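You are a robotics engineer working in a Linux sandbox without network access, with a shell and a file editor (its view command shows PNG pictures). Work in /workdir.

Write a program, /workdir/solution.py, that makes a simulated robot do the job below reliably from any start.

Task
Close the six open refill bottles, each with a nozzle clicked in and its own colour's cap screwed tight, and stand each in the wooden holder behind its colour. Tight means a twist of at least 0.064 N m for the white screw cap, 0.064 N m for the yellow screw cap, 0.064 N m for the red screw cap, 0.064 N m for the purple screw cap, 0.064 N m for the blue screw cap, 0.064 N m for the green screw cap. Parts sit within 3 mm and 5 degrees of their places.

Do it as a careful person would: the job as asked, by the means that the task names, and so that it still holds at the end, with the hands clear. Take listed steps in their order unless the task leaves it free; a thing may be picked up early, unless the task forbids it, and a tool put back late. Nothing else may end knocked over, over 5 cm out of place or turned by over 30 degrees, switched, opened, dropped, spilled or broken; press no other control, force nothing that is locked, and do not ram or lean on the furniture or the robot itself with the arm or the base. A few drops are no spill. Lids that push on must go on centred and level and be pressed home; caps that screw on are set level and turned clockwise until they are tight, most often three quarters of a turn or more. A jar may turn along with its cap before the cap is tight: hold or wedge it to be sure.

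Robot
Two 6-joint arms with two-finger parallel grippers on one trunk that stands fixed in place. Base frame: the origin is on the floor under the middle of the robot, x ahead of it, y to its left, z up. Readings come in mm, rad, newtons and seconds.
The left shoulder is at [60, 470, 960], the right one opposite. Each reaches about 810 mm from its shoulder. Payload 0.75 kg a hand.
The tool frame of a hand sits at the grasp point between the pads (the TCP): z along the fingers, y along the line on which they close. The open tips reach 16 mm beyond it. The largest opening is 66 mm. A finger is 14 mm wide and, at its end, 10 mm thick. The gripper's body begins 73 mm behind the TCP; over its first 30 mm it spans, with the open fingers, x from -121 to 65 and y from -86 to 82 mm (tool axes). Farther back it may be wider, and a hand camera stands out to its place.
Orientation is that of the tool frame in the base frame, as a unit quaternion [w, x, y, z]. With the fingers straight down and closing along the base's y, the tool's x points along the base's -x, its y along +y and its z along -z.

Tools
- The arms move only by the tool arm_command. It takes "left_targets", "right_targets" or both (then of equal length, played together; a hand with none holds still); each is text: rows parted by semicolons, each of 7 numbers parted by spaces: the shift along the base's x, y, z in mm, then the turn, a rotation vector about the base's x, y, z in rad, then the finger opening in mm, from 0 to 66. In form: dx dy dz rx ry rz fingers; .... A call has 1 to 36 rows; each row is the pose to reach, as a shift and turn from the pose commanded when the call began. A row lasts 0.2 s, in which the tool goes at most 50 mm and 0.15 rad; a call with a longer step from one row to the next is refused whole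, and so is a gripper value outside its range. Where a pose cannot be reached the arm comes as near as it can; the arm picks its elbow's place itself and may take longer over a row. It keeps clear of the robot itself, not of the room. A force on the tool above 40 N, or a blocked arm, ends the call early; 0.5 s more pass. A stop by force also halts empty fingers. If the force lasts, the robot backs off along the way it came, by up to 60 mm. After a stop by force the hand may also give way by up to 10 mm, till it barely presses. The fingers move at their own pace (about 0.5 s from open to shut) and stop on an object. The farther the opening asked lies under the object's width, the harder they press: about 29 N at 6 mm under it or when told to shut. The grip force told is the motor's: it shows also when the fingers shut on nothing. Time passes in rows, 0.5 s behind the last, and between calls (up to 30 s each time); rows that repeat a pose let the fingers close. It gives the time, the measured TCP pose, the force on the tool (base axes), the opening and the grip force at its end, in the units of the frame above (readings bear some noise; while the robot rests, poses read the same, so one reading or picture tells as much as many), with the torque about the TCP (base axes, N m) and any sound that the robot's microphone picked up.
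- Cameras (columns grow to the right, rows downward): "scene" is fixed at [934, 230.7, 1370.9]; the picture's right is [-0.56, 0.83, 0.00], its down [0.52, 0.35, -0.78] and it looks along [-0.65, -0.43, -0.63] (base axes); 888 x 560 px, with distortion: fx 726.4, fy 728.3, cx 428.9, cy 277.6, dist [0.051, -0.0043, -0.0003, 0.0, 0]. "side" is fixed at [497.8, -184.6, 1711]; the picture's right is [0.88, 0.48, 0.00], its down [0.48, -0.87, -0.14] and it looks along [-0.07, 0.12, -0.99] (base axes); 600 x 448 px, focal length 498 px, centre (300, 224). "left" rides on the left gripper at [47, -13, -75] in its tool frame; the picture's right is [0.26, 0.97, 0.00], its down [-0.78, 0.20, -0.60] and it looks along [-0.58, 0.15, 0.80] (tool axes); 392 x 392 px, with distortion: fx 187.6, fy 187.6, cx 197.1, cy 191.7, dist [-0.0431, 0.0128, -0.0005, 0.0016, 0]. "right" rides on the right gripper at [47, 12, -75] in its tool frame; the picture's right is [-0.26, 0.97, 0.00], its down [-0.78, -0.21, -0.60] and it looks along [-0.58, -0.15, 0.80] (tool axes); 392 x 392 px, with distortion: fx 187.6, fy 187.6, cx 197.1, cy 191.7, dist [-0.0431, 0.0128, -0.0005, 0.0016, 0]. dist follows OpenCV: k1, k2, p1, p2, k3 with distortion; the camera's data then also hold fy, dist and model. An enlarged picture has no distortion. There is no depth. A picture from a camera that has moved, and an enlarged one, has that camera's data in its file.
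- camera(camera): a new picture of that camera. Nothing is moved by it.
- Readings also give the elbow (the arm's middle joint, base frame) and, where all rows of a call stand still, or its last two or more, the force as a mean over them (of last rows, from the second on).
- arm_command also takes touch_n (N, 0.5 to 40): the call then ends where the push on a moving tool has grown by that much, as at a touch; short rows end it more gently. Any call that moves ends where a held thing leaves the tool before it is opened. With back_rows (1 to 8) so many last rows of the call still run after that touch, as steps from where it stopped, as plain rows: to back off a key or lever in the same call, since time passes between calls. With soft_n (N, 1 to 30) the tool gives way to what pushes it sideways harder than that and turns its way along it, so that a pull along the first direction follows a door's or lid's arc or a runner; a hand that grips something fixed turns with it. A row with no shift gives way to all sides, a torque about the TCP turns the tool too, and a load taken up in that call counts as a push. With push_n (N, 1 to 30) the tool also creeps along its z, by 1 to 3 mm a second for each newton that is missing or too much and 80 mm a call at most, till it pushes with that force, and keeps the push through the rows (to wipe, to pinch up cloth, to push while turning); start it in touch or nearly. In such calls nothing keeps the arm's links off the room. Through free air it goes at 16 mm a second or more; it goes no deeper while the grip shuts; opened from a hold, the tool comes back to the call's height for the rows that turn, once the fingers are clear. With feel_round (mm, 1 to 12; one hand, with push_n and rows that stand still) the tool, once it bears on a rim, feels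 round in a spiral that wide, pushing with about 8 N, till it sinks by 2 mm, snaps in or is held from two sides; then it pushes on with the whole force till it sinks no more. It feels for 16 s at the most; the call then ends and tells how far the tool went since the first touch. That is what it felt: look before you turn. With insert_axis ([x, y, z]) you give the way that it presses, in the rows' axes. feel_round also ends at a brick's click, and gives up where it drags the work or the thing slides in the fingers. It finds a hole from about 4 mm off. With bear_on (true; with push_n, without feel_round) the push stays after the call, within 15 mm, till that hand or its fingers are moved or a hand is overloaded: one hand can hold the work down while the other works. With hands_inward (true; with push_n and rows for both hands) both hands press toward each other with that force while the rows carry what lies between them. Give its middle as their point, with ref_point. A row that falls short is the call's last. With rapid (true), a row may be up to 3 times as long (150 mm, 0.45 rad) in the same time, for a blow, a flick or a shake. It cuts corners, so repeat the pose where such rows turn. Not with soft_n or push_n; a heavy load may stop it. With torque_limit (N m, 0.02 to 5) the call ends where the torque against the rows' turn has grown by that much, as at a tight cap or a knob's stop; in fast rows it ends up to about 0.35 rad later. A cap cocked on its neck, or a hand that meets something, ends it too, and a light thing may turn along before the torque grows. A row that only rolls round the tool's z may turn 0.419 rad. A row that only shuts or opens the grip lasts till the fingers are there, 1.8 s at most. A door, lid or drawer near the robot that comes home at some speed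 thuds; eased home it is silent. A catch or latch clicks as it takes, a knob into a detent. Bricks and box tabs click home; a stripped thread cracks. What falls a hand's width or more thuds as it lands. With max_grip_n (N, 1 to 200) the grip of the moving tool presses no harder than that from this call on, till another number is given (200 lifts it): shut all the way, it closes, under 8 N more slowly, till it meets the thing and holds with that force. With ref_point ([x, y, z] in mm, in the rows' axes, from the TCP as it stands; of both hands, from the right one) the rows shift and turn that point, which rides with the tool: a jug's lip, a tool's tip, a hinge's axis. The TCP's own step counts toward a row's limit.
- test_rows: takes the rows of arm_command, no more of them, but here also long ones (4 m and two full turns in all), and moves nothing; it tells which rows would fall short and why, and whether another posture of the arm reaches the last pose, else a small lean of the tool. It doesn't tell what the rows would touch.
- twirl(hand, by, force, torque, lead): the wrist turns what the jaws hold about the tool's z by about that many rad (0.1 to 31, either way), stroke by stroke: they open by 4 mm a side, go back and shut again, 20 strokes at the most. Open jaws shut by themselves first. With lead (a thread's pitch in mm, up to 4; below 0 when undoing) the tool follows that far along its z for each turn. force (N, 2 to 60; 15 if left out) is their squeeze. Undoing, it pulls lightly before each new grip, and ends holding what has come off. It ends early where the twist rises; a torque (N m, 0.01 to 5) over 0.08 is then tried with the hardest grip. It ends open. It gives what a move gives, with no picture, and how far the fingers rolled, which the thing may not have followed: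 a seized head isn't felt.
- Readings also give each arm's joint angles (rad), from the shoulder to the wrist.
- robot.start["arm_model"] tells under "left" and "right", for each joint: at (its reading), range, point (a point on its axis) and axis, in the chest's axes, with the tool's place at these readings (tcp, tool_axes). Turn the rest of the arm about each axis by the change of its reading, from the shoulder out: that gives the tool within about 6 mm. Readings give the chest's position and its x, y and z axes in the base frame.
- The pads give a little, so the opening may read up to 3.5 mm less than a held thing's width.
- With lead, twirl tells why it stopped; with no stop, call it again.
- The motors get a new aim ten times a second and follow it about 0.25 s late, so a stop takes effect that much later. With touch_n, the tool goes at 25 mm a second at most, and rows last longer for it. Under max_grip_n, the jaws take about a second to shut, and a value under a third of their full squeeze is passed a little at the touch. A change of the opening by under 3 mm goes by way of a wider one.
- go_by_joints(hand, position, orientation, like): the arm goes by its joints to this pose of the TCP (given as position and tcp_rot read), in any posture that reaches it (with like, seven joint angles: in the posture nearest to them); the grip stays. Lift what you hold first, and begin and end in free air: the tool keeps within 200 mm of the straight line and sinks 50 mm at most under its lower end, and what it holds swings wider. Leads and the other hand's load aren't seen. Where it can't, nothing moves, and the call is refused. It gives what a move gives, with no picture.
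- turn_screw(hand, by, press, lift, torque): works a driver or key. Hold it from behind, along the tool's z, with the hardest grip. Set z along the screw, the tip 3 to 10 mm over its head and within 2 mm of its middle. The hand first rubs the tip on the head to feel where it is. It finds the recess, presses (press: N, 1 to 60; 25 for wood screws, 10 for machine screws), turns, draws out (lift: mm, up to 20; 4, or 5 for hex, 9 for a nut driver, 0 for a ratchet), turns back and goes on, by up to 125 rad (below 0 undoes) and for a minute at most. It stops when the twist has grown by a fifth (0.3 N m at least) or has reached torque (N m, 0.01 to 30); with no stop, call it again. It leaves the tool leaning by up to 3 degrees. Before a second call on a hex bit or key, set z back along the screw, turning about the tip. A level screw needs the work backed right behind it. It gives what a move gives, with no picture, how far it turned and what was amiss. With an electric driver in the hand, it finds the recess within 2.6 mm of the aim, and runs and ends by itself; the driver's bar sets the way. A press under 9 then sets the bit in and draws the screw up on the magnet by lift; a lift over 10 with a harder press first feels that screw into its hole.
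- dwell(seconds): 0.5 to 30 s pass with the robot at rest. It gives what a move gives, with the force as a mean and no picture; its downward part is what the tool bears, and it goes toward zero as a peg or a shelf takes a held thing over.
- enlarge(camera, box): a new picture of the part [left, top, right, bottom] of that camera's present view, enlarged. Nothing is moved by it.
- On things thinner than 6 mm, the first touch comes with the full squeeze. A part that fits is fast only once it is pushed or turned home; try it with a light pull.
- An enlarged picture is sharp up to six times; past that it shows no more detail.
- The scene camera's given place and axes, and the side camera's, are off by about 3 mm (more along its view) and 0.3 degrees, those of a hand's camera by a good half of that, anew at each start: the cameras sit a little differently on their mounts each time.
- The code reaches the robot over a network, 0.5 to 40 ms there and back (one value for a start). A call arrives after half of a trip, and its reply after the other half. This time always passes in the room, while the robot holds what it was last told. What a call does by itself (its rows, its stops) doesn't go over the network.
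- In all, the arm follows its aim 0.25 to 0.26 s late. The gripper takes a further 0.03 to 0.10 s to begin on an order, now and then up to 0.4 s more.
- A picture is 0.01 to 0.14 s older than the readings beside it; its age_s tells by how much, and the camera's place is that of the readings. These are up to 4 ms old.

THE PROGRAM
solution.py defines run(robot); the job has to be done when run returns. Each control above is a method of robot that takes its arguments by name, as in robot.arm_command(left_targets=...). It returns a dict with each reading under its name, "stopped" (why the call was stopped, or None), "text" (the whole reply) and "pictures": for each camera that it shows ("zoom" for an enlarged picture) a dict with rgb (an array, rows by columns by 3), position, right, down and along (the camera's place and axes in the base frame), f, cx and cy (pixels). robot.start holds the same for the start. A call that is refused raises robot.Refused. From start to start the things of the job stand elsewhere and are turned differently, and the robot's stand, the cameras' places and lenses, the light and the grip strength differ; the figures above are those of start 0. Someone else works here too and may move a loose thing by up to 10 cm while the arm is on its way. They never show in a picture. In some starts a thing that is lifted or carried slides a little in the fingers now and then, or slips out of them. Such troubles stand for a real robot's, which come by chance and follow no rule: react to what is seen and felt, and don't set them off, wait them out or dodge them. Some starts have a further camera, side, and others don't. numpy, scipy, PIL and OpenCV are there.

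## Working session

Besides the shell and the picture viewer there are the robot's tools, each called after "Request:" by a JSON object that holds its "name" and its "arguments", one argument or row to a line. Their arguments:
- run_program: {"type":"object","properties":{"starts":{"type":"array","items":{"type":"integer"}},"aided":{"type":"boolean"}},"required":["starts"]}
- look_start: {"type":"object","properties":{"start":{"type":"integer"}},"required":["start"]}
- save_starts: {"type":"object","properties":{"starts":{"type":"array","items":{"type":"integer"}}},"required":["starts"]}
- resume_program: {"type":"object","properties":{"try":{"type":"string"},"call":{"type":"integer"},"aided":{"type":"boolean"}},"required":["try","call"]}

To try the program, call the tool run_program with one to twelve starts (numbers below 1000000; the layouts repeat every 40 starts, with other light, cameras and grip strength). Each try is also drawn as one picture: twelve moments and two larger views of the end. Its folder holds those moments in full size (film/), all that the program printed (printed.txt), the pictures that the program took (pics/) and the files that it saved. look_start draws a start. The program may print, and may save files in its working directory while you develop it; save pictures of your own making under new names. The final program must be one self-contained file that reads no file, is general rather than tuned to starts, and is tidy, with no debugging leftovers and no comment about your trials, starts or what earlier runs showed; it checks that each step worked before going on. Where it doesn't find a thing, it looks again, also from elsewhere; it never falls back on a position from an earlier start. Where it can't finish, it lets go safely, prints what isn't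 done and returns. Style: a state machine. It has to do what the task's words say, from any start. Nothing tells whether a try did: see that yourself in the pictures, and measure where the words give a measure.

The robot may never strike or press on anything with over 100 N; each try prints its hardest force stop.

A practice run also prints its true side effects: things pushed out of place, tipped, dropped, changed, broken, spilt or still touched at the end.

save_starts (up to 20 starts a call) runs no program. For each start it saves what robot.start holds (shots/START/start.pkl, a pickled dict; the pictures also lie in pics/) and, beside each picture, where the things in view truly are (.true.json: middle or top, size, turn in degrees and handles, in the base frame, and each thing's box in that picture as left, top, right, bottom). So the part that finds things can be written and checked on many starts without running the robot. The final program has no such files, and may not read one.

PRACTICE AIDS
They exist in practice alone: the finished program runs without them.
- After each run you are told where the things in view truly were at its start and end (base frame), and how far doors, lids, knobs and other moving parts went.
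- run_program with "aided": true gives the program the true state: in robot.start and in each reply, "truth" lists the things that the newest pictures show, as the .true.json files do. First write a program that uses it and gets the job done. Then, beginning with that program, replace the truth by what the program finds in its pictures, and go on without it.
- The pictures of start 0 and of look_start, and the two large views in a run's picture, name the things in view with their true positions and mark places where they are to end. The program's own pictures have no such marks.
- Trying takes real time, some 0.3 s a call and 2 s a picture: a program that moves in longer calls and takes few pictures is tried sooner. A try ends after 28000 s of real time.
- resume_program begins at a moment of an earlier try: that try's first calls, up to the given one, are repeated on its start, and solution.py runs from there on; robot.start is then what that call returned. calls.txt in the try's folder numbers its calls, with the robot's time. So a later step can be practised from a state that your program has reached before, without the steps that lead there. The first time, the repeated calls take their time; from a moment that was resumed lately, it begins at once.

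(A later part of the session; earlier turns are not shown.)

```bash
cd /workdir; cat src/p6_find.py src/p7_plan.py
```

```text
# ---------------------------------------------------------------------------
# Finding things whose place is not known.
# ---------------------------------------------------------------------------

BENCH = np.dstack(np.meshgrid(np.arange(200, 800, 2.0), np.arange(-520, 520, 2.0), indexing="ij"))


def bench_points(height):
    return np.dstack([BENCH, np.full(BENCH.shape[:2], float(height))])


def peaks(scores, spacing, least, most):
    """Indices of the highest local maxima of a map."""
    scores = scores.astype(np.float32)
    found = np.argwhere((scores >= cv2.dilate(scores, np.ones((spacing, spacing)))) & (scores > least))
    return sorted(map(tuple, found), key=lambda index: -scores[index])[:most]


def find_holder(world, view):
    """Score and pose of the likeliest row of six round holes."""
    points = bench_points(TABLE + HOLDER.top)
    pixels = view.pixels(points)
    inside = view.contains(pixels)
    if not inside.any():
        return 0, None
    scale = view.scale(points[inside].mean(0))
    field = view.probe("grain", pixels, scale)
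    along_x, along_y = np.gradient(pixels, axis=(0, 1))
    radius, rings = HOLDER.hole_radius / 2, 0
    for angle in np.linspace(0, 2 * np.pi, 24, endpoint=False):
        u, v = unit(along_y * np.cos(angle) - along_x * np.sin(angle)).transpose(2, 0, 1)
        match = (field[..., 0] * (v * v - u * u) - field[..., 1] * 2 * u * v) * inside
        rings = rings + moved(match, radius * np.cos(angle), radius * np.sin(angle)) / 24
    rings, found = cv2.dilate(rings, np.ones((2, 2))), []
    for yaw in np.arange(-np.pi / 2, np.pi / 2, 0.025):
        row = sum(moved(rings, -run * np.sin(yaw) / 2, run * np.cos(yaw) / 2) for run in HOLDER.holes[:, 1])
        found.append((row.max(), yaw, points.reshape(-1, 3)[row.argmax()] - Z * HOLDER.top))
    _, yaw, middle = max(found, key=lambda entry: entry[0])
    poses = [(middle - turn(Z * angle) @ X * HOLDER.holes[0, 0], turn(Z * angle))
             for half in (0, np.pi) for angle in yaw + half + np.linspace(-0.03, 0.03, 5)]
    screens = world.screens(view, middle, HOLDER.extent, world.holder)
    outlines = [Outline(view, HOLDER, None, pose, screens, 4.0) for pose in poses]
    return max([outline.slide(5) for outline in outlines if outline.share > 0.5],
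               key=lambda entry: entry[0], default=(0, None))


def moved(image, rows, columns):
    """The image as seen from this far down and to the right."""
    shift = np.array([[1, 0, -columns], [0, 1, -rows]], float)
    return cv2.warpAffine(image.astype(np.float32), shift, image.shape[::-1])


def taken(world, view):
    """A mask of the pixels that belong to the robot or to things already seen."""
    mask = np.zeros(view.size[::-1], np.float32)
    for thing in world.things:
        if thing.seen and (thing.middle() - view.eye) @ view.axes[:, 2] > 30:
            centres, radii = thing.shape.balls()
            for pixel, radius in zip(view.pixels(place(thing.pose(), centres)), radii * view.scale(thing.middle())):
                cv2.circle(mask, (round(pixel[0]), round(pixel[1])), round(radius), 1, -1)
    for block, at, _ in world.robot_screens(view):
        points = place(at, block.points)
        if ((points - view.eye) @ view.axes[:, 2]).mean() > 0:
            cv2.fillConvexPoly(mask, cv2.convexHull(view.pixels(points).clip(-9000, 9000).astype(np.int32)), 1)
    return mask


def standing(shape):
    """The shape and pose, over the origin, that a thing has on the bench or in the tray."""
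    return [(RACKED_NOZZLE, (Z * NOZZLE_FOOT, np.eye(3))) if shape is NOZZLE else (shape, (Z * TABLE, np.eye(3)))]


def fallen(shape):
    return [(shape, shape.lying(heading)) for heading in np.linspace(0, 2 * np.pi, 20, endpoint=False)]


def candidates(view, options, allowed, mask):
    """Scores, poses and shapes of the places where one of the stances suits the edges."""
    shape, pose = options[0]
    points = bench_points(place(pose, shape.middle)[2])
    pixels = view.pixels(points)
    allowed = allowed & view.contains(pixels) & (sample(mask, pixels) < 0.5)
    if not allowed.any():
        return []
    busy = norm(view.probe("grain", pixels, view.scale(points[allowed].mean(0)))) * (1 - sample(mask, pixels))
    allowed &= cv2.GaussianBlur(busy, (0, 0), shape.radius / 2) > 0.1
    scores = np.zeros((len(options), *allowed.shape))
    for row, column in np.unique(np.argwhere(allowed) // 30, axis=0) * 30:
        cells = np.argwhere(allowed[row:row + 30, column:column + 30]) + (row, column)
        spots = BENCH[tuple(cells.T)]
        for layer, (shape, pose) in zip(scores, options):
            outline = Outline(view, shape, None, shifted(pose, np.r_[spots.mean(0), 0]))
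            if outline.share > 0.5:
                layer[tuple(cells.T)] = outline.level_scores(spots - spots.mean(0))
    found = []
    for index in peaks(scores.max(0), 5, 0.25, 30):
        shape, pose = options[scores[(slice(None), *index)].argmax()]
        outline = Outline(view, shape, None, shifted(pose, np.r_[BENCH[index], 0]))
        if outline.share > 0.5:
            found.append((*outline.slide(3), shape))
    return found


def overlaps(shape, pose, other):
    centres, radii = shape.balls()
    other_centres, other_radii = other.shape.balls()
    distances = norm(place(pose, centres)[:, None] - place(other.pose(), other_centres))
    return (distances - radii[:, None] - other_radii).min() < -2


def find_parts(world, view, missing, allowed, lying):
    """Look for the bottles, caps and nozzles that are missing; returns those found."""
    mask, offers, found = taken(world, view), [], []
    guises = {thing: [thing.whole()] + [CLOSED_BOTTLE] * len(world.riders(thing, "cap")) for thing in missing}
    for shape in dict.fromkeys(sum(guises.values(), [])):
        for options in (standing(shape), fallen(shape))[:1 + lying]:
            offers += [(*offer, shape) for offer in candidates(view, options, allowed, mask)]
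    for _, pose, shape, whole in sorted(offers, key=lambda offer: -offer[0] * offer[2].extent ** 0.3):
        if any(other.seen and overlaps(shape, pose, other) for other in world.things):
            continue
        outline = Outline(view, shape, None, pose, world.screens(view, place(pose, shape.middle), shape.extent))
        inner = outline.spots - outline.normals * 2 * outline.scale
        if outline.share < 0.5 or sample(mask, inner[None]).mean() > 0.5:
            continue
        colour = max(COLOURS, key=outline.likeness)
        alike = [thing for thing in missing if whole in guises[thing] and thing.colour == colour and not thing.seen]
        if alike and outline.scores() * outline.likeness(colour) > (0.55 if colour == "white" else 0.45):
            thing = min(alike, key=lambda other: norm(other.pose()[0] - pose[0]))
            thing.shape = shape if whole is NOZZLE else thing.shape
            upright = spread([6, 6, 2.5 if whole is NOZZLE else 0.1], 0)
            thing.turn_up(pose, upright if pose[1][2, 2] > 0.9 else spread([6, 6, 1], [0.04, 0.04, 0.15]))
            found.append(thing)
            mask = taken(world, view)
    return found


def bareness(world, view):
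    """Where a view shows the bench at all, and where it shows it bare."""
    points = bench_points(TABLE)
    pixels = view.pixels(points)
    ahead = (points - view.eye) @ view.axes[:, 2] > 0.5 * norm(points - view.eye)
    shown = ahead & view.contains(pixels) & (sample(cv2.dilate(taken(world, view), np.ones((7, 7))), pixels) < 0.5)
    if not shown.any():
        return shown, shown
    rgb = view.probe("rgb", pixels, view.scale(points[shown].mean(0)))
    top = rgb.max(2)
    grey = (top - rgb.min(2) < 0.22 * top + 6) & (top < 225)
    rough = norm(rgb - cv2.GaussianBlur(rgb, (0, 0), 2.5)) > 8 + 0.12 * top
    return shown, shown & grey & ~rough


def label_samples(world, view):
    """For each of the holder's labels, the sum of red, green and blue in a view, and the count."""
    pose, sums = world.holder.pose(), np.zeros((6, 4))
    patch = corners((-3, 0, 3), np.linspace(-11, 11, 7), (0,))
    for index, centre in enumerate(HOLDER.labels):
        points = place(pose, centre + patch)
        shown = view.contains(view.pixels(points))
        for screen, at, margin in world.screens(view, points.mean(0), 16, world.holder):
            shown &= ~screen.hides(place(invert(at), points), place(invert(at), view.eye), margin + 1)
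        if shown.sum() > 8:
            rgb = view.probe("rgb", view.pixels(points[shown])[None], view.scale(points[0]))[0]
            sums[index] = np.r_[np.median(rgb, 0), 1]
    return sums


def label_order(sums):
    """Which hole belongs to each colour: the match that best explains how the labels differ."""
    pure = np.array([np.cos(np.radians(hue - np.array([0, 120, 240]))) for hue, _ in HUES.values()] + [0 * Z])
    holes, colours = linear_sum_assignment(-(sums[:, :3] / np.maximum(sums[:, 3:], 1)) @ pure.T)
    return {COLOURS[colour]: hole for hole, colour in zip(holes, colours)}


# ---------------------------------------------------------------------------
# Planning. A hand comes down on a thing and leaves it straight upward, and it
# crosses the bench above everything, so only the low poses need to be clear.
# ---------------------------------------------------------------------------

Grip = collections.namedtuple("Grip", "low depth opening width")
Station = collections.namedtuple("Station", "arm pose cost")
Carry = collections.namedtuple("Carry", "thing station goal cost")
Fitting = collections.namedtuple("Fitting", "clear close marks")

# Heights of a thing over its goal: clear of all there, about to touch, and past each rim that may catch it.
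ON_BENCH = Fitting(14.0, 4.0, (2.5,))
IN_MOUTH = Fitting(15.0, 10.5, (6.9,))
ON_NECK = Fitting(38.0, 12.5, (7.0, 2.8))
IN_HOLE = Fitting(30.0, 22.5, (15.0, 2.5))

# low: height of the fingertips on the thing; depth: how far behind the tips its axis passes.
GRIPS = {NOZZLE: Grip(11.8, 3.5, 30.0, 10.8), CAP: Grip(4.0, 9.0, 44.0, 24.5),
         BOTTLE: Grip(58.5, 5.0, 34.0, 14.0), PLUGGED_BOTTLE: Grip(58.5, 5.0, 34.0, 14.0),
         CLOSED_BOTTLE: Grip(CAP_SEAT + 4.0, 9.0, 44.0, 24.5)}
TILTS = np.radians(np.arange(-104, 105, 8))
TURNS = np.array([turn(Z * angle) for angle in np.linspace(0, 2 * np.pi, 30, endpoint=False)])
SIGHT = Block(np.r_[corners((44, 50), (-14, 14), (-75,)), corners((6, 14), (-4, 4), (-5,))])
HEADROOM = TABLE + 122
CARRY_COST = 2.5
SCREW_OPENING = 50.0
SCREW_HEIGHT = 24.0


class Blocked(Trouble):
    """There is no way to do a step as things stand."""


def grasp(shape, tilt):
    """The tool's pose in the frame of a thing that it holds, tilted off the thing's axis."""
    grip, axes = GRIPS[shape], turn(-Y * tilt) @ DOWN
    height = grip.low + grip.depth * np.cos(tilt) + 5.1 * abs(np.sin(tilt))
    return Z * height - axes @ [3.4, 0, 15 - grip.depth], axes


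def round_about(origin, tool):
    """All the ways to have a tool pose that is given in the frame of an upright thing."""
    return compose((origin, TURNS), tool)


def lying_grasp(shape, pose, tilt):
    """The tool's pose that grasps a lying thing from above; NaN where the bench is in the way."""
    along = pose[1][:, 2]
    across = unit(np.cross(Z, along)) * (1 if tilt > 0 else -1)
    tool = compose((pose[0], np.c_[np.cross(across, along), across, along]), grasp(shape, tilt))
    sunk = TABLE + 0.7 - place(tool, hand_corners(0)[0])[:, 2].min()
    return shifted(tool, Z * (max(sunk, 0) if sunk < 2 and abs(tilt) > 0.6 else np.nan))


def stacked(poses):
    return tuple(np.array(column) for column in zip(*poses))


def standing_grasps(shape, origin):
    """Tool poses, by tilt and turn, that hold a thing standing here."""
    return stacked([round_about(origin + (0 if abs(tilt) < 1.3 else np.nan), grasp(shape, tilt)) for tilt in TILTS])


def laying_grasps(shape, spot):
    """Tool poses, by tilt and heading, that hold a thing lying here."""
    return stacked([round_about(spot * [1, 1, 0], lying_grasp(shape, shape.lying(0), tilt)) for tilt in TILTS])


def pick_grasps(thing):
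    if not thing.lies():
        return standing_grasps(thing.whole(), thing.pose()[0])
    return tuple(part[:, None] for part in stacked([lying_grasp(thing.whole(), thing.pose(), tilt) for tilt in TILTS]))


def hand_corners(opening):
    """The corners of the finger blades, and those of the rest of the hand."""
    parts = [place(at, block.points) for block, at in hand_parts(opening)]
    return np.concatenate(parts[0:4:2]), np.concatenate([parts[1], *parts[3:], LENS.points])


def clearances(parts, poses, centres, radii):
    """For each of many tool poses, the least distance from parts of the hand to some balls."""
    local = (centres - poses[0][:, None]) @ poses[1]
    return np.min([(block.distance((local - at[0]) @ at[1]) - radii).min(1, initial=99) for block, at in parts], 0)


def excess(value):
    return np.maximum(value, 0) ** 2


class Planner:
    def __init__(self, world):
        self.world = world
        self.shown, self.bare = np.zeros((2, *BENCH.shape[:2]))
        self.tray, self.marks = np.zeros((0, 3)), np.zeros((0, 2))

    def take_stock(self):
        """Note the tray, and the stretch of the bench that the job's things mark out."""
        things = [thing for thing in self.world.placed() if not thing.parent]
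        racked = [thing.pose()[0][:2] for thing in things if thing.shape is RACKED_NOZZLE]
        if len(racked) > 2:
            middle, size, angle = cv2.minAreaRect(np.float32(racked))
            runs = [np.linspace(-side / 2 - 10, side / 2 + 10, int(side / 7) + 4) for side in size]
            self.tray = place((np.r_[middle, TABLE + 9], turn(Z * np.radians(angle))), corners(*runs, (0,)))
        marks = np.concatenate([place(thing.pose(), thing.shape.balls()[0]) for thing in things] + [self.tray])
        self.marks = cv2.convexHull(np.float32(np.r_[self.marks, marks[:, :2]]))[:, 0]
        for thing in things:
            if thing.kind in ("bottle", "cap"):
                self.bare[norm(BENCH - thing.middle()[:2]) < 18] = 99

    def rule_out(self, spot):
        self.shown[norm(BENCH - spot[:2]) < 50] = np.inf

    def balls(self, ignore=()):
        """Centres and radii of the balls that fill everything at rest, but for some things."""
        centres, radii = [self.tray], [np.full(len(self.tray), 4.0)]
        for thing in self.world.placed():
            if thing not in (*self.world.held(), *ignore):
                more_centres, more_radii = thing.shape.balls()
                centres, radii = centres + [place(thing.pose(), more_centres)], radii + [more_radii]
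        return np.concatenate(centres), np.concatenate(radii)

    def level(self):
        """The height above which a hand and its load are clear of everything."""
        centres, radii = self.balls()
        return max((centres[:, 2] + radii).max(initial=0), BASE.points[:, 2].max()) + 16

    def costs(self, arm, poses, opening, balls, foot):
        """How awkward each of many tool poses is, with a load whose foot is this high; infinite if impossible."""
        tips, body = (poses[0][..., None, :] + points @ poses[1].swapaxes(-1, -2) for points in hand_corners(opening))
        joints, halfway, raised = (arm.solve(shifted(poses, Z * (HEADROOM - foot) * part), margin)
                                   for part, margin in ((0, 0.17), (0.5, 0.08), (1, 0.08)))
        able = (abs(joints - halfway) + abs(raised - halfway) < 1.5).all(-1) & (body[..., 2].min(-1) > TABLE + 8)
        costs = np.full(able.shape, np.inf)
        if not able.any():
            return costs
        joints, raised, tips, body, *poses = (array[able] for array in (joints, raised, tips, body, *poses))
        centres, radii = balls
        near = norm(centres - poses[0].mean(0)) < 200
        centres, radii, whole = centres[near], radii[near], (np.zeros(3), np.eye(3))
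        room = np.min([clearances(hand_parts(opening) + [(LENS, whole)], poses, centres, radii),
                       body[..., 2].min(1) - TABLE - 4, BASE.distance(np.hstack([tips, body])).min(1) - 15], 0)
        overhang = np.where(body[..., 2] < TABLE + 200, body[..., 0], 0).max(1) - self.marks[:, 0].max()
        pads = poses[0].mean(0) - Z * 12
        ray = pads + np.outer(np.arange(25, 250, 12), unit(self.world.lenses["scene"].eye - pads))
        hidden = (0.6 * ramp(clearances([(SIGHT, whole)], poses, centres, radii), 4, -2)
                  + 0.5 * ramp(clearances(hand_parts(opening), poses, ray, 0), 12, 0))
        tilt = np.arccos(np.clip(-poses[1][:, 2, 2], -1, 1))
        strain = (3 * excess(1 - joints[:, 2]) + 3 * excess(0.7 - joints[:, 4]) + 30 * excess(0.62 - raised[:, 2])
                  + 0.2 * joints[:, 3] ** 2 + 0.02 * joints[:, 5] ** 2)
        cost = 2 * tilt ** 2 + strain + hidden + excess(12 - room) / 20 + excess(overhang - 55) / 2000
        costs[able] = np.where(room > 2.5, cost, np.inf)
        return costs

    def table(self, poses, shape, ignore, foot=TABLE):
        """The costs of grasps, by arm, tilt and turn."""
        balls, opening = self.balls(ignore), GRIPS[shape].opening
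        return np.array([self.costs(arm, poses, opening, balls, foot) for arm in self.world.arms.values()])

    def pick_table(self, thing):
        partners = [thing.parent] if thing.parent in self.world.bottles.values() else []
        foot = TABLE if thing.lies() else thing.pose()[0][2]
        return self.table(pick_grasps(thing), thing.whole(), [thing, *partners], foot)

    def put_table(self, shape, origin, ignore):
        return self.table(standing_grasps(shape, origin), shape, ignore, origin[2])

    def screw_costs(self, origin, ignore):
        """For each arm, how awkward it is to turn a cap right round on a bottle that stands here."""
        poses, costs = round_about(origin, (Z * (CAP_SEAT + SCREW_HEIGHT), DOWN)), []
        for arm in self.world.arms.values():
            able = np.isfinite(arm.solve(poses, 0.3)).all(1)
            ways = self.costs(arm, poses, SCREW_OPENING, self.balls(ignore), origin[2] + CAP_SEAT)[able]
            costs.append(0.7 * ways.min() + 0.3 * ways.max() if able.sum() > 23 else np.inf)
        return np.array(costs)

    def screw_station(self, bottle, cap):
        """The tool's pose at the start of a stroke, with the wrist turned back as far as it goes."""
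        costs = self.screw_costs(bottle.pose()[0], [bottle, cap])
        if np.isinf(costs.min()):
            raise Blocked(f"the cap on the {bottle} cannot be turned where it stands")
        arm = self.world.arms[SIDES[costs.argmin()]]
        poses = round_about(cap.pose()[0], (Z * SCREW_HEIGHT, DOWN))
        best = np.nanargmin(arm.solve(poses, 0.3)[:, 5])
        return Station(arm, (poses[0][best], poses[1][best]), costs.min())

    def put_costs(self, thing, goal):
        """The costs of the tool poses, by turn, that have a held thing upright at a goal."""
        poses = round_about(goal.origin(), invert(thing.local()))
        return self.costs(thing.parent, poses, GRIPS[thing.shape].opening, self.balls(goal.partners), goal.origin()[2])

    def put_pose(self, thing, goal):
        costs = self.put_costs(thing, goal)
        if np.isinf(costs.min()):
            raise Blocked(f"the {thing} cannot be set down there the way it is held")
        return compose((goal.origin(), TURNS[costs.argmin()]), invert(thing.local()))

    def spots(self, ignore, room=28.0):
        """Places on the bare bench with room round them."""
        rim = ConvexHull(self.marks).equations
        beyond = (BENCH @ rim[:, :2].T + rim[:, 2]).max(2)
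        bare = np.uint8((self.bare > 0) & (self.bare >= 0.7 * self.shown))
        patches = cv2.connectedComponents(cv2.erode(bare, np.ones((3, 3))), connectivity=4)[1]
        joined = np.isin(patches, patches[(beyond < -5) & (patches > 0)])
        free = (joined & (cv2.blur(np.float32(bare), (29, 29)) > 0.96) & (beyond < 110)
                & (BENCH[..., 0] > self.marks[:, 0].min() + 15) & (BENCH[..., 0] < self.marks[:, 0].max() - 20))
        spots = BENCH[5::11, 5::11][free[5::11, 5::11]]
        centres, radii = self.balls(ignore)
        spots = spots[(norm(spots[:, None] - centres[:, :2]) - radii).min(1) > room]
        spots = spots[np.min([norm(spots - point[:2]) for point in SHOULDER.values()], 0) < 690]
        spots = spots[np.argsort(abs(spots[:, 1]) + 0.5 * spots[:, 0])]
        chosen = []
        for spot in spots:
            if all(norm(spot - other) > 28 for other in chosen):
                chosen.append(spot)
        return [np.r_[spot, TABLE] for spot in chosen[:45]]

    def nearest_spots(self, thing):
        return sorted(self.spots([thing]), key=lambda spot: norm(spot - thing.middle()))

    def carry(self, thing, picks, puts, goal, later=0.0):
        """The cheapest way to take a thing up so that the same grasp can set it down."""
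        total = picks + puts.min(2, keepdims=True)
        side, *way = np.unravel_index(total.argmin(), total.shape)
        pose = tuple(part[tuple(way)] for part in pick_grasps(thing))
        station = Station(self.world.arms[SIDES[side]], pose, picks[(side, *way)])
        return Carry(thing, station, goal, total.min() + CARRY_COST + later)

    def direct(self, thing, goal):
        puts = self.put_table(thing.whole(), goal.origin(), [thing, *goal.partners])
        return self.carry(thing, self.pick_table(thing), puts, goal)

    def route(self, thing, goal):
        """The first carry on the cheapest way to a goal, with a halt on the bench if that helps."""
        shape, picks = thing.whole(), self.pick_table(thing)
        puts = self.put_table(shape, goal.origin(), [thing, *goal.partners])
        ways = [self.carry(thing, picks, puts, goal)]
        if ways[0].cost > 4 * CARRY_COST and np.isfinite(picks.min() + puts.min()):
            for spot in self.spots([thing]):
                halts = self.put_table(shape, spot, [thing])
                ways.append(self.carry(thing, picks, halts, Spot(spot), link(halts, puts) + CARRY_COST))
            if thing.lies() and np.isinf(min(way.cost for way in ways)):
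                ways += self.layings(thing, picks, puts)
        return min(ways, key=lambda way: way.cost)

    def layings(self, thing, picks, puts):
        """Carries that lay a lying thing down again so that it can be stood up from there."""
        ways = []
        for spot in self.spots([thing], room=thing.shape.extent + 12)[:20]:
            poses = laying_grasps(thing.whole(), spot)
            halts = self.table(poses, thing.whole(), [thing])
            onward = (halts + puts.min(2, keepdims=True)).min((0, 1))
            onward = np.minimum(onward, 4 * CARRY_COST + halts[:, 19:22].min((0, 1)))
            total = picks.min(2, keepdims=True) + halts + onward
            _, tilt, heading = best = np.unravel_index(total.argmin(), total.shape)
            only = np.full(halts.shape, np.inf)
            only[best] = halts[best]
            bed = Spot(spot, laid=(poses[0][tilt, heading], poses[1][tilt, heading]))
            ways.append(self.carry(thing, picks, only, bed, onward[heading] + 2 * CARRY_COST))
        return ways

    def workplace(self, bottle, hole, cap=None):
        """The spot to screw a bottle's cap on at; None if it is best left where it stands."""
        picks, cap_picks = self.pick_table(bottle), cap and self.pick_table(cap)
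        shelves = self.put_table(CLOSED_BOTTLE, hole.origin(), [bottle, cap])
        ways = []
        for spot in [None] * (not bottle.lies()) + self.spots([bottle]):
            origin = bottle.pose()[0] if spot is None else spot
            cost = self.screw_costs(origin, [bottle]).min()
            if np.isfinite(cost):
                here = self.put_table(CLOSED_BOTTLE, origin, [bottle])
                cost += min(link(here, shelves), 6 * CARRY_COST)
                cost += min(link(cap_picks, here), 4 * CARRY_COST) if cap else 0
                cost += 0 if spot is None else min(link(picks, here), 6 * CARRY_COST) + CARRY_COST
                ways.append((cost, spot))
        if not ways:
            raise Blocked(f"there is no place to screw the cap on the {bottle}")
        return min(ways, key=lambda way: way[0])[1]


def link(picks, puts):
    """The cost of one carry between two tables of grasps."""
    return (picks.min(2) + puts.min(2)).min() + CARRY_COST


class Spot:
    """A goal on the bench. A thing that is to lie there has its tool pose given."""
    carrier, partners, fitting = None, (), ON_BENCH

    def __init__(self, point, laid=None):
        self.point, self.laid = point, laid

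    def origin(self):
        return self.point


class Socket:
    """A goal on another thing: a bottle's mouth or neck, or a hole of the holder."""
    laid = None

    def __init__(self, carrier, point, fitting):
        self.carrier, self.point, self.fitting = carrier, point, fitting
        self.partners = (carrier,) if carrier.kind == "bottle" else ()

    def origin(self):
        return place(self.carrier.pose(), self.point)
```

```bash
cd /workdir; cat src/p8_hands.py
```

```text
# ---------------------------------------------------------------------------
# Handling: the moves of which the job is made, and the looks that guide them.
# ---------------------------------------------------------------------------

PARKING = np.array([230.0, 0.0, 50.0])
CREEP = spread([0.3, 0.05, 0.3], [0.002, 0.005, 0.002])
MOST_DABS = 20
CLICK_FORCES = (5, 8, 11, 14, 17, 20, 23)
STARTING_FORCE, TIGHTENING_FORCE = 14.0, 30.0
SCREW_STEP = 0.53
TIGHT_TWIST = 0.09


class Hands:
    def __init__(self, world, planner):
        self.world, self.planner = world, planner

    def lowest(self, arm, pose):
        """The height of the lowest point of a hand and its load, at a tool pose."""
        heights = [place(pose, points)[:, 2].min() for points in hand_corners(arm.opening)]
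        for thing in self.world.riders(arm):
            centres, radii = thing.shape.balls()
            heights.append((place(compose(pose, thing.local()), centres)[:, 2] - radii).min())
        return min(heights)

    def above(self, arm, pose):
        return shifted(pose, Z * max(0, self.planner.level() - self.lowest(arm, pose)))

    def guard(self, arm, done):
        """Make sure that a move ran to its end, and that the load is still there."""
        reason = arm.stopped or "it fell short"
        for thing in self.world.riders(arm):
            if not done:
                arm.grip(0)
            if arm.width < 1.5:
                self.forget(thing)
                arm.grip(GRIPS[thing.shape].opening)
                raise Trouble(f"the {thing} slipped out of the fingers")
        if not done:
            raise Trouble(f"the {arm.side} arm was stopped: {reason}")

    def forget(self, thing):
        """A thing has left the hand, and may be anywhere below it."""
        thing.hand_over(None, np.zeros(6))
        thing.placed = thing.seen = False

    def rise(self, arm):
        pose = self.above(arm, arm.pose())
        if pose[0][2] > arm.pose()[0][2] + 4:
            self.guard(arm, arm.glide(pose))

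    def cross(self, arm, pose, opening=None):
        """Go over everything to above a pose, the straight way and without tipping the load."""
        self.rise(arm)
        start, end, level = arm.pose(), self.above(arm, pose), self.planner.level()
        way, path = arm.solve(end) - arm.joints, []
        if np.isnan(way).any():
            raise Trouble(f"the {arm.side} arm cannot reach that far")
        for part in np.linspace(0, 1, int(max(abs(way).max() / 0.24, norm(end[0] - start[0]) / 36)) + 2)[1:]:
            joints = arm.joints + way * part
            axes = arm.pose(joints)[1]
            for thing in self.world.riders(arm):
                axis = thing.local()[1][:, 2]
                axes = swing(axes @ axis, unit((start[1] * (1 - part) + end[1] * part) @ axis)) @ axes
            straight = arm.solve(self.above(arm, (start[0] + (end[0] - start[0]) * part, axes)))
            joints = straight if abs(straight - joints).max() < 0.7 else joints
            while self.lowest(arm, arm.pose(joints)) < level - 3 and joints[1] > JOINT_LOW[1]:
                joints[1] -= 0.01
            path.append(joints)
        self.guard(arm, arm.follow(path, opening))

    def park(self, arm):
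        if norm(arm.pose()[0] - SHOULDER[arm.side] - PARKING) > 60 and not self.world.riders(arm):
            self.cross(arm, (SHOULDER[arm.side] + PARKING, DOWN))

    def travel(self, arm, pose, opening=None):
        for other in self.world.arms.values():
            if other is not arm:
                self.park(other)
        self.cross(arm, pose, opening)

    def outlook(self, arm, point, swivel):
        """Bring a hand's camera to look down on a point of the bench; tells whether it can."""
        way = (point - SHOULDER[arm.side]) * [1, 1, 0]
        axes = turn(Z * (np.arctan2(way[1], way[0]) + swivel)) @ DOWN
        way += axes[:, 0] * 120
        spot = SHOULDER[arm.side] + unit(way) * np.clip(norm(way), 240, 480)
        for bottle in self.world.riders(arm, "bottle"):
            axes = swing(axes @ bottle.local()[1][:, 2], Z) @ axes
        pose = np.r_[np.clip(spot[:2], [240, -470], [560, 470]), TABLE + 220], axes
        if np.isnan(arm.solve(pose, 0.1)).any():
            return False
        self.travel(arm, pose)
        return True

    def overlook(self, arm, things):
        """Before going down, check that nothing round the things has been moved."""
        world, missing = self.world, self.world.missing()
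        world.study(world.picture(arm.side))
        world.study_closely(["scene"], things, 110)
        if any(thing.misses for thing in world.placed() if thing not in missing):
            world.study(world.picture(arm.side, things[0].middle(), 110))
        for thing in world.missing():
            if thing not in missing:
                raise Trouble(f"the {thing} is no longer where it was")

    def peer(self, arm, things, others=()):
        """A close look, that has to show the things."""
        radius = 18 + min(max(thing.shape.extent for thing in things), 45)
        shown = self.world.study_closely([arm.side, *others], things, radius)
        if not shown.issuperset(things):
            for thing in things:
                thing.loosen(thing.play() * (thing not in shown))
            shown |= self.world.study_closely([arm.side, *self.world.fixed], things, radius + 15)
        for thing in things:
            if thing not in shown:
                thing.miss()
                raise Trouble(f"the {thing} does not show where it should be")

    def home_in(self, arm, pose, tolerance):
        self.guard(arm, arm.settle(pose, tolerance))

    def take(self, thing, station, opening=None):
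        """Come down on a thing and shut the fingers on it."""
        arm, grip = station.arm, GRIPS[thing.whole()]

        def frame():
            return thing.pose() if thing.lies() else (thing.pose()[0], np.eye(3))

        def aim(height):
            return shifted(compose(frame(), offset), Z * height)

        offset = compose(invert(frame()), station.pose)
        self.travel(arm, station.pose, opening or grip.opening)
        self.overlook(arm, [thing])
        self.guard(arm, arm.glide(aim(24)))
        self.peer(arm, [thing])
        self.home_in(arm, aim(0), 2.0)
        self.peer(arm, [thing])
        self.home_in(arm, aim(0), 0.9)
        before = thing.pose()
        arm.grip(0)
        if not 0.6 * grip.width < arm.width < grip.width + 4:
            arm.grip(grip.opening)
            thing.loosen(thing.play())
            raise Trouble(f"the fingers did not close properly on the {thing}")
        point, axes = compose(invert(arm.pose()), before)
        thing.shape = thing.whole()
        thing.restart((point * [1, 0, 1], swing(axes[:, 2], unit(axes[:, 2] * [1, 0, 1])) @ axes),
                      spread([0.9, 0.3, 0.9], 0.012), arm)
        for other in self.world.riders(None, "nozzle") * (thing.kind == "nozzle"):
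            other.loosen(0.4 * other.play())

    def aim(self, thing, goal, height, tool=None):
        """The tool's pose that has a held thing this high over its goal, turned like a given pose or its own."""
        if goal.laid:
            return shifted(goal.laid, Z * height)
        (point, held), (_, axes) = thing.local(), tool or thing.parent.pose()
        upright = swing(axes @ held[:, 2], Z) @ axes
        return goal.origin() - upright @ point + Z * height, upright

    def height(self, thing, goal):
        return thing.parent.pose()[0][2] - self.aim(thing, goal, 0)[0][2]

    def put(self, thing, goal):
        """Carry a held thing to its goal, set it in or down, and let go."""
        arm, fitting = thing.parent, goal.fitting
        if norm(thing.pose()[0] - goal.origin()) > fitting.marks[-1] + 1.5 or not goal.carrier:
            self.bring(arm, thing, goal)
            self.lower(arm, thing, goal)
        if not goal.carrier and self.sink(arm, thing, goal, -4.0, 0):
            self.planner.rule_out(goal.origin())
            raise Blocked(f"there is no bench under the {thing}")
        clicked = fitting is IN_MOUTH and self.click(arm, thing, goal)
        self.unload(arm, thing, goal.origin())
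        arm.grip(GRIPS[thing.shape].opening)
        self.leave(thing, goal)
        if clicked:
            self.world.plug(goal.carrier)
        self.guard(arm, arm.glide(shifted(arm.pose(), Z * 25)))
        self.peer(arm, [goal.carrier if clicked else thing], ["scene"])

    def put_aside(self, thing):
        """Set a held thing down on the nearest free place, by feel alone."""
        arm = thing.parent
        goals = (Spot(spot) for spot in self.planner.nearest_spots(thing))
        goal = next((goal for goal in goals if np.isfinite(self.planner.put_costs(thing, goal).min())), None)
        if not goal:
            raise Trouble(f"there is no room to set the {thing} down")
        self.travel(arm, self.planner.put_pose(thing, goal))
        self.home_in(arm, self.aim(thing, goal, 30), 3.0)
        self.let_go(thing)

    def let_go(self, thing):
        """Lower a held thing till it rests on something, and open the fingers."""
        arm, goal = thing.parent, Spot(np.r_[thing.pose()[0][:2], TABLE])
        for mark in np.arange(self.height(thing, goal) - 4, -9, -4):
            if not self.sink(arm, thing, goal, mark, 0):
                break
        self.unload(arm, thing, goal.origin())
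        arm.grip(GRIPS[thing.shape].opening)
        self.leave(thing, goal)
        thing.seen = False
        self.rise(arm)

    def bring(self, arm, thing, goal):
        """Bring a held thing to just over its goal."""
        self.rise(arm)
        thing.loosen(CREEP)
        self.world.study_closely([arm.side], [thing], 45)
        self.travel(arm, self.aim(thing, goal, 0, goal.laid or self.planner.put_pose(thing, goal)))
        thing.loosen(CREEP)
        self.overlook(arm, [thing, *goal.partners])
        if self.height(thing, goal) > goal.fitting.clear:
            self.home_in(arm, self.aim(thing, goal, goal.fitting.clear), 2.0)
        self.peer(arm, [thing, *goal.partners], self.world.fixed)
        self.home_in(arm, self.aim(thing, goal, goal.fitting.close), 1.4)

    def sink(self, arm, thing, goal, mark, offset):
        """Aim a held thing a little under a height; the soft joints keep it from pressing hard on a rim."""
        self.guard(arm, arm.glide(shifted(self.aim(thing, goal, mark - 3.5), offset), pace=4.0))
        return self.height(thing, goal) < mark

    def lower(self, arm, thing, goal):
        """Let a held thing down into its goal; while it lands on a rim, lift it and try beside."""
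        for attempt in range(MOST_DABS):
            offset = turn(Z * 2.4 * attempt) @ X * 0.05 * attempt
            if goal.carrier and attempt % 4 == 0:
                goal.carrier.loosen(0.15 * goal.carrier.play() * (attempt > 0))
                self.peer(arm, [thing, *goal.partners], ["scene"])
            if goal.carrier:
                self.home_in(arm, shifted(self.aim(thing, goal, goal.fitting.close), offset), 0.9)
            if all(self.sink(arm, thing, goal, mark, offset) for mark in goal.fitting.marks):
                return
            self.guard(arm, arm.glide(self.aim(thing, goal, goal.fitting.close), pace=6.0, pressed=True))
        raise Trouble(f"the {thing} does not go in")

    def bear(self, arm, thing, point, sink, force=None, roll=0.0, gain=0.6):
        """One small step with a held thing: down, back over a point, and to upright."""
        at, axes = thing.pose()
        tilt = np.cross(axes[:, 2], Z) * 0.3
        shift = (point - at) * [gain, gain, 0] - Z * sink + np.cross(tilt, arm.pose()[0] - at)
        self.guard(arm, arm.push(np.r_[shift, tilt], arm.force[2] if force is None else force, roll))

    def click(self, arm, nozzle, goal):
        """Press a nozzle ever harder into its bottle; tells whether it clicked."""
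        for force in CLICK_FORCES:
            self.bear(arm, nozzle, goal.origin(), 0, force)
            if arm.snapped:
                self.bear(arm, nozzle, goal.origin(), 0, 9)
                return self.height(nozzle, goal) < 2.5
            if self.height(nozzle, goal) < -6:
                break
        return False

    def unload(self, arm, thing, point):
        """Take the push off a held thing, so that the hand stays put when it lets go."""
        for _ in range(3):
            if arm.force[2] > 4:
                self.bear(arm, thing, point, 0, force=0)

    def leave(self, thing, goal):
        """Note where a thing is that has just been let go."""
        (point, axes), carrier = thing.pose(), goal.carrier
        if goal.laid:
            pose = shifted(thing.shape.lying(np.arctan2(axes[1, 2], axes[0, 2])), thing.middle() * [1, 1, 0])
            thing.turn_up(pose, spread([4, 4, 1], [0.04, 0.04, 0.15]))
        elif not carrier:
            thing.restart((np.r_[point[:2], TABLE], np.eye(3)), spread([2, 2, 0.1], 0))
        else:
            height = np.clip(place(invert(carrier.pose()), point)[2] - goal.point[2], -6, 6)
            play = 1.5 if goal.fitting is IN_HOLE else 0.3
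            thing.restart((goal.point + Z * height, np.eye(3)), spread([play, play, 1.5], [0.025, 0.025, 0]), carrier)
            carrier.loosen(carrier.play() * (0.5 if goal.partners else 0.1))

    def stroke(self, bottle, cap):
        """Turn a cap clockwise as far as the wrist goes; tells whether it has become tight.

        Once the cap is nearly down, the hand bears on it so hard that the bench holds the bottle.
        """
        station = self.planner.screw_station(bottle, cap)
        arm, height, twists, force = station.arm, max(CAP_SEAT, cap.local()[0][2]), [], 0
        goal = Socket(bottle, Z * height, ON_NECK)
        self.take(cap, station, SCREW_OPENING)
        try:
            while arm.joints[5] + SCREW_STEP < JOINT_HIGH[5] - 0.15 and not tight(twists):
                seated = height < CAP_SEAT + 0.8
                wanted = min(TIGHTENING_FORCE, arm.squeeze - 1.5) if seated else STARTING_FORCE
                for _ in range(2 * (wanted > force + 3)):
                    self.bear(arm, cap, goal.origin(), 0, wanted)
                force = wanted
                self.bear(arm, cap, goal.origin(), 0, force, roll=SCREW_STEP)
                height = max(CAP_SEAT, height - PITCH * SCREW_STEP / (2 * np.pi))
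                if cap.pose()[0][2] < TABLE + height - 7.5:
                    break
                twists += [arm.moment[2]] * bool(seated)
            self.unload(arm, cap, goal.origin())
        finally:
            arm.grip(SCREW_OPENING)
            cap.restart((Z * height, np.eye(3)), ON_THREAD, bottle)
            bottle.loosen(bottle.play())
        self.guard(arm, arm.glide(shifted(arm.pose(), Z * 20)))
        self.peer(arm, [cap, bottle], ["scene"])
        return tight(twists) and cap.local()[0][2] < CAP_SEAT + 2.2


def tight(twists):
    return len(twists) >= 5 and np.mean(twists[-5:]) > TIGHT_TWIST
```

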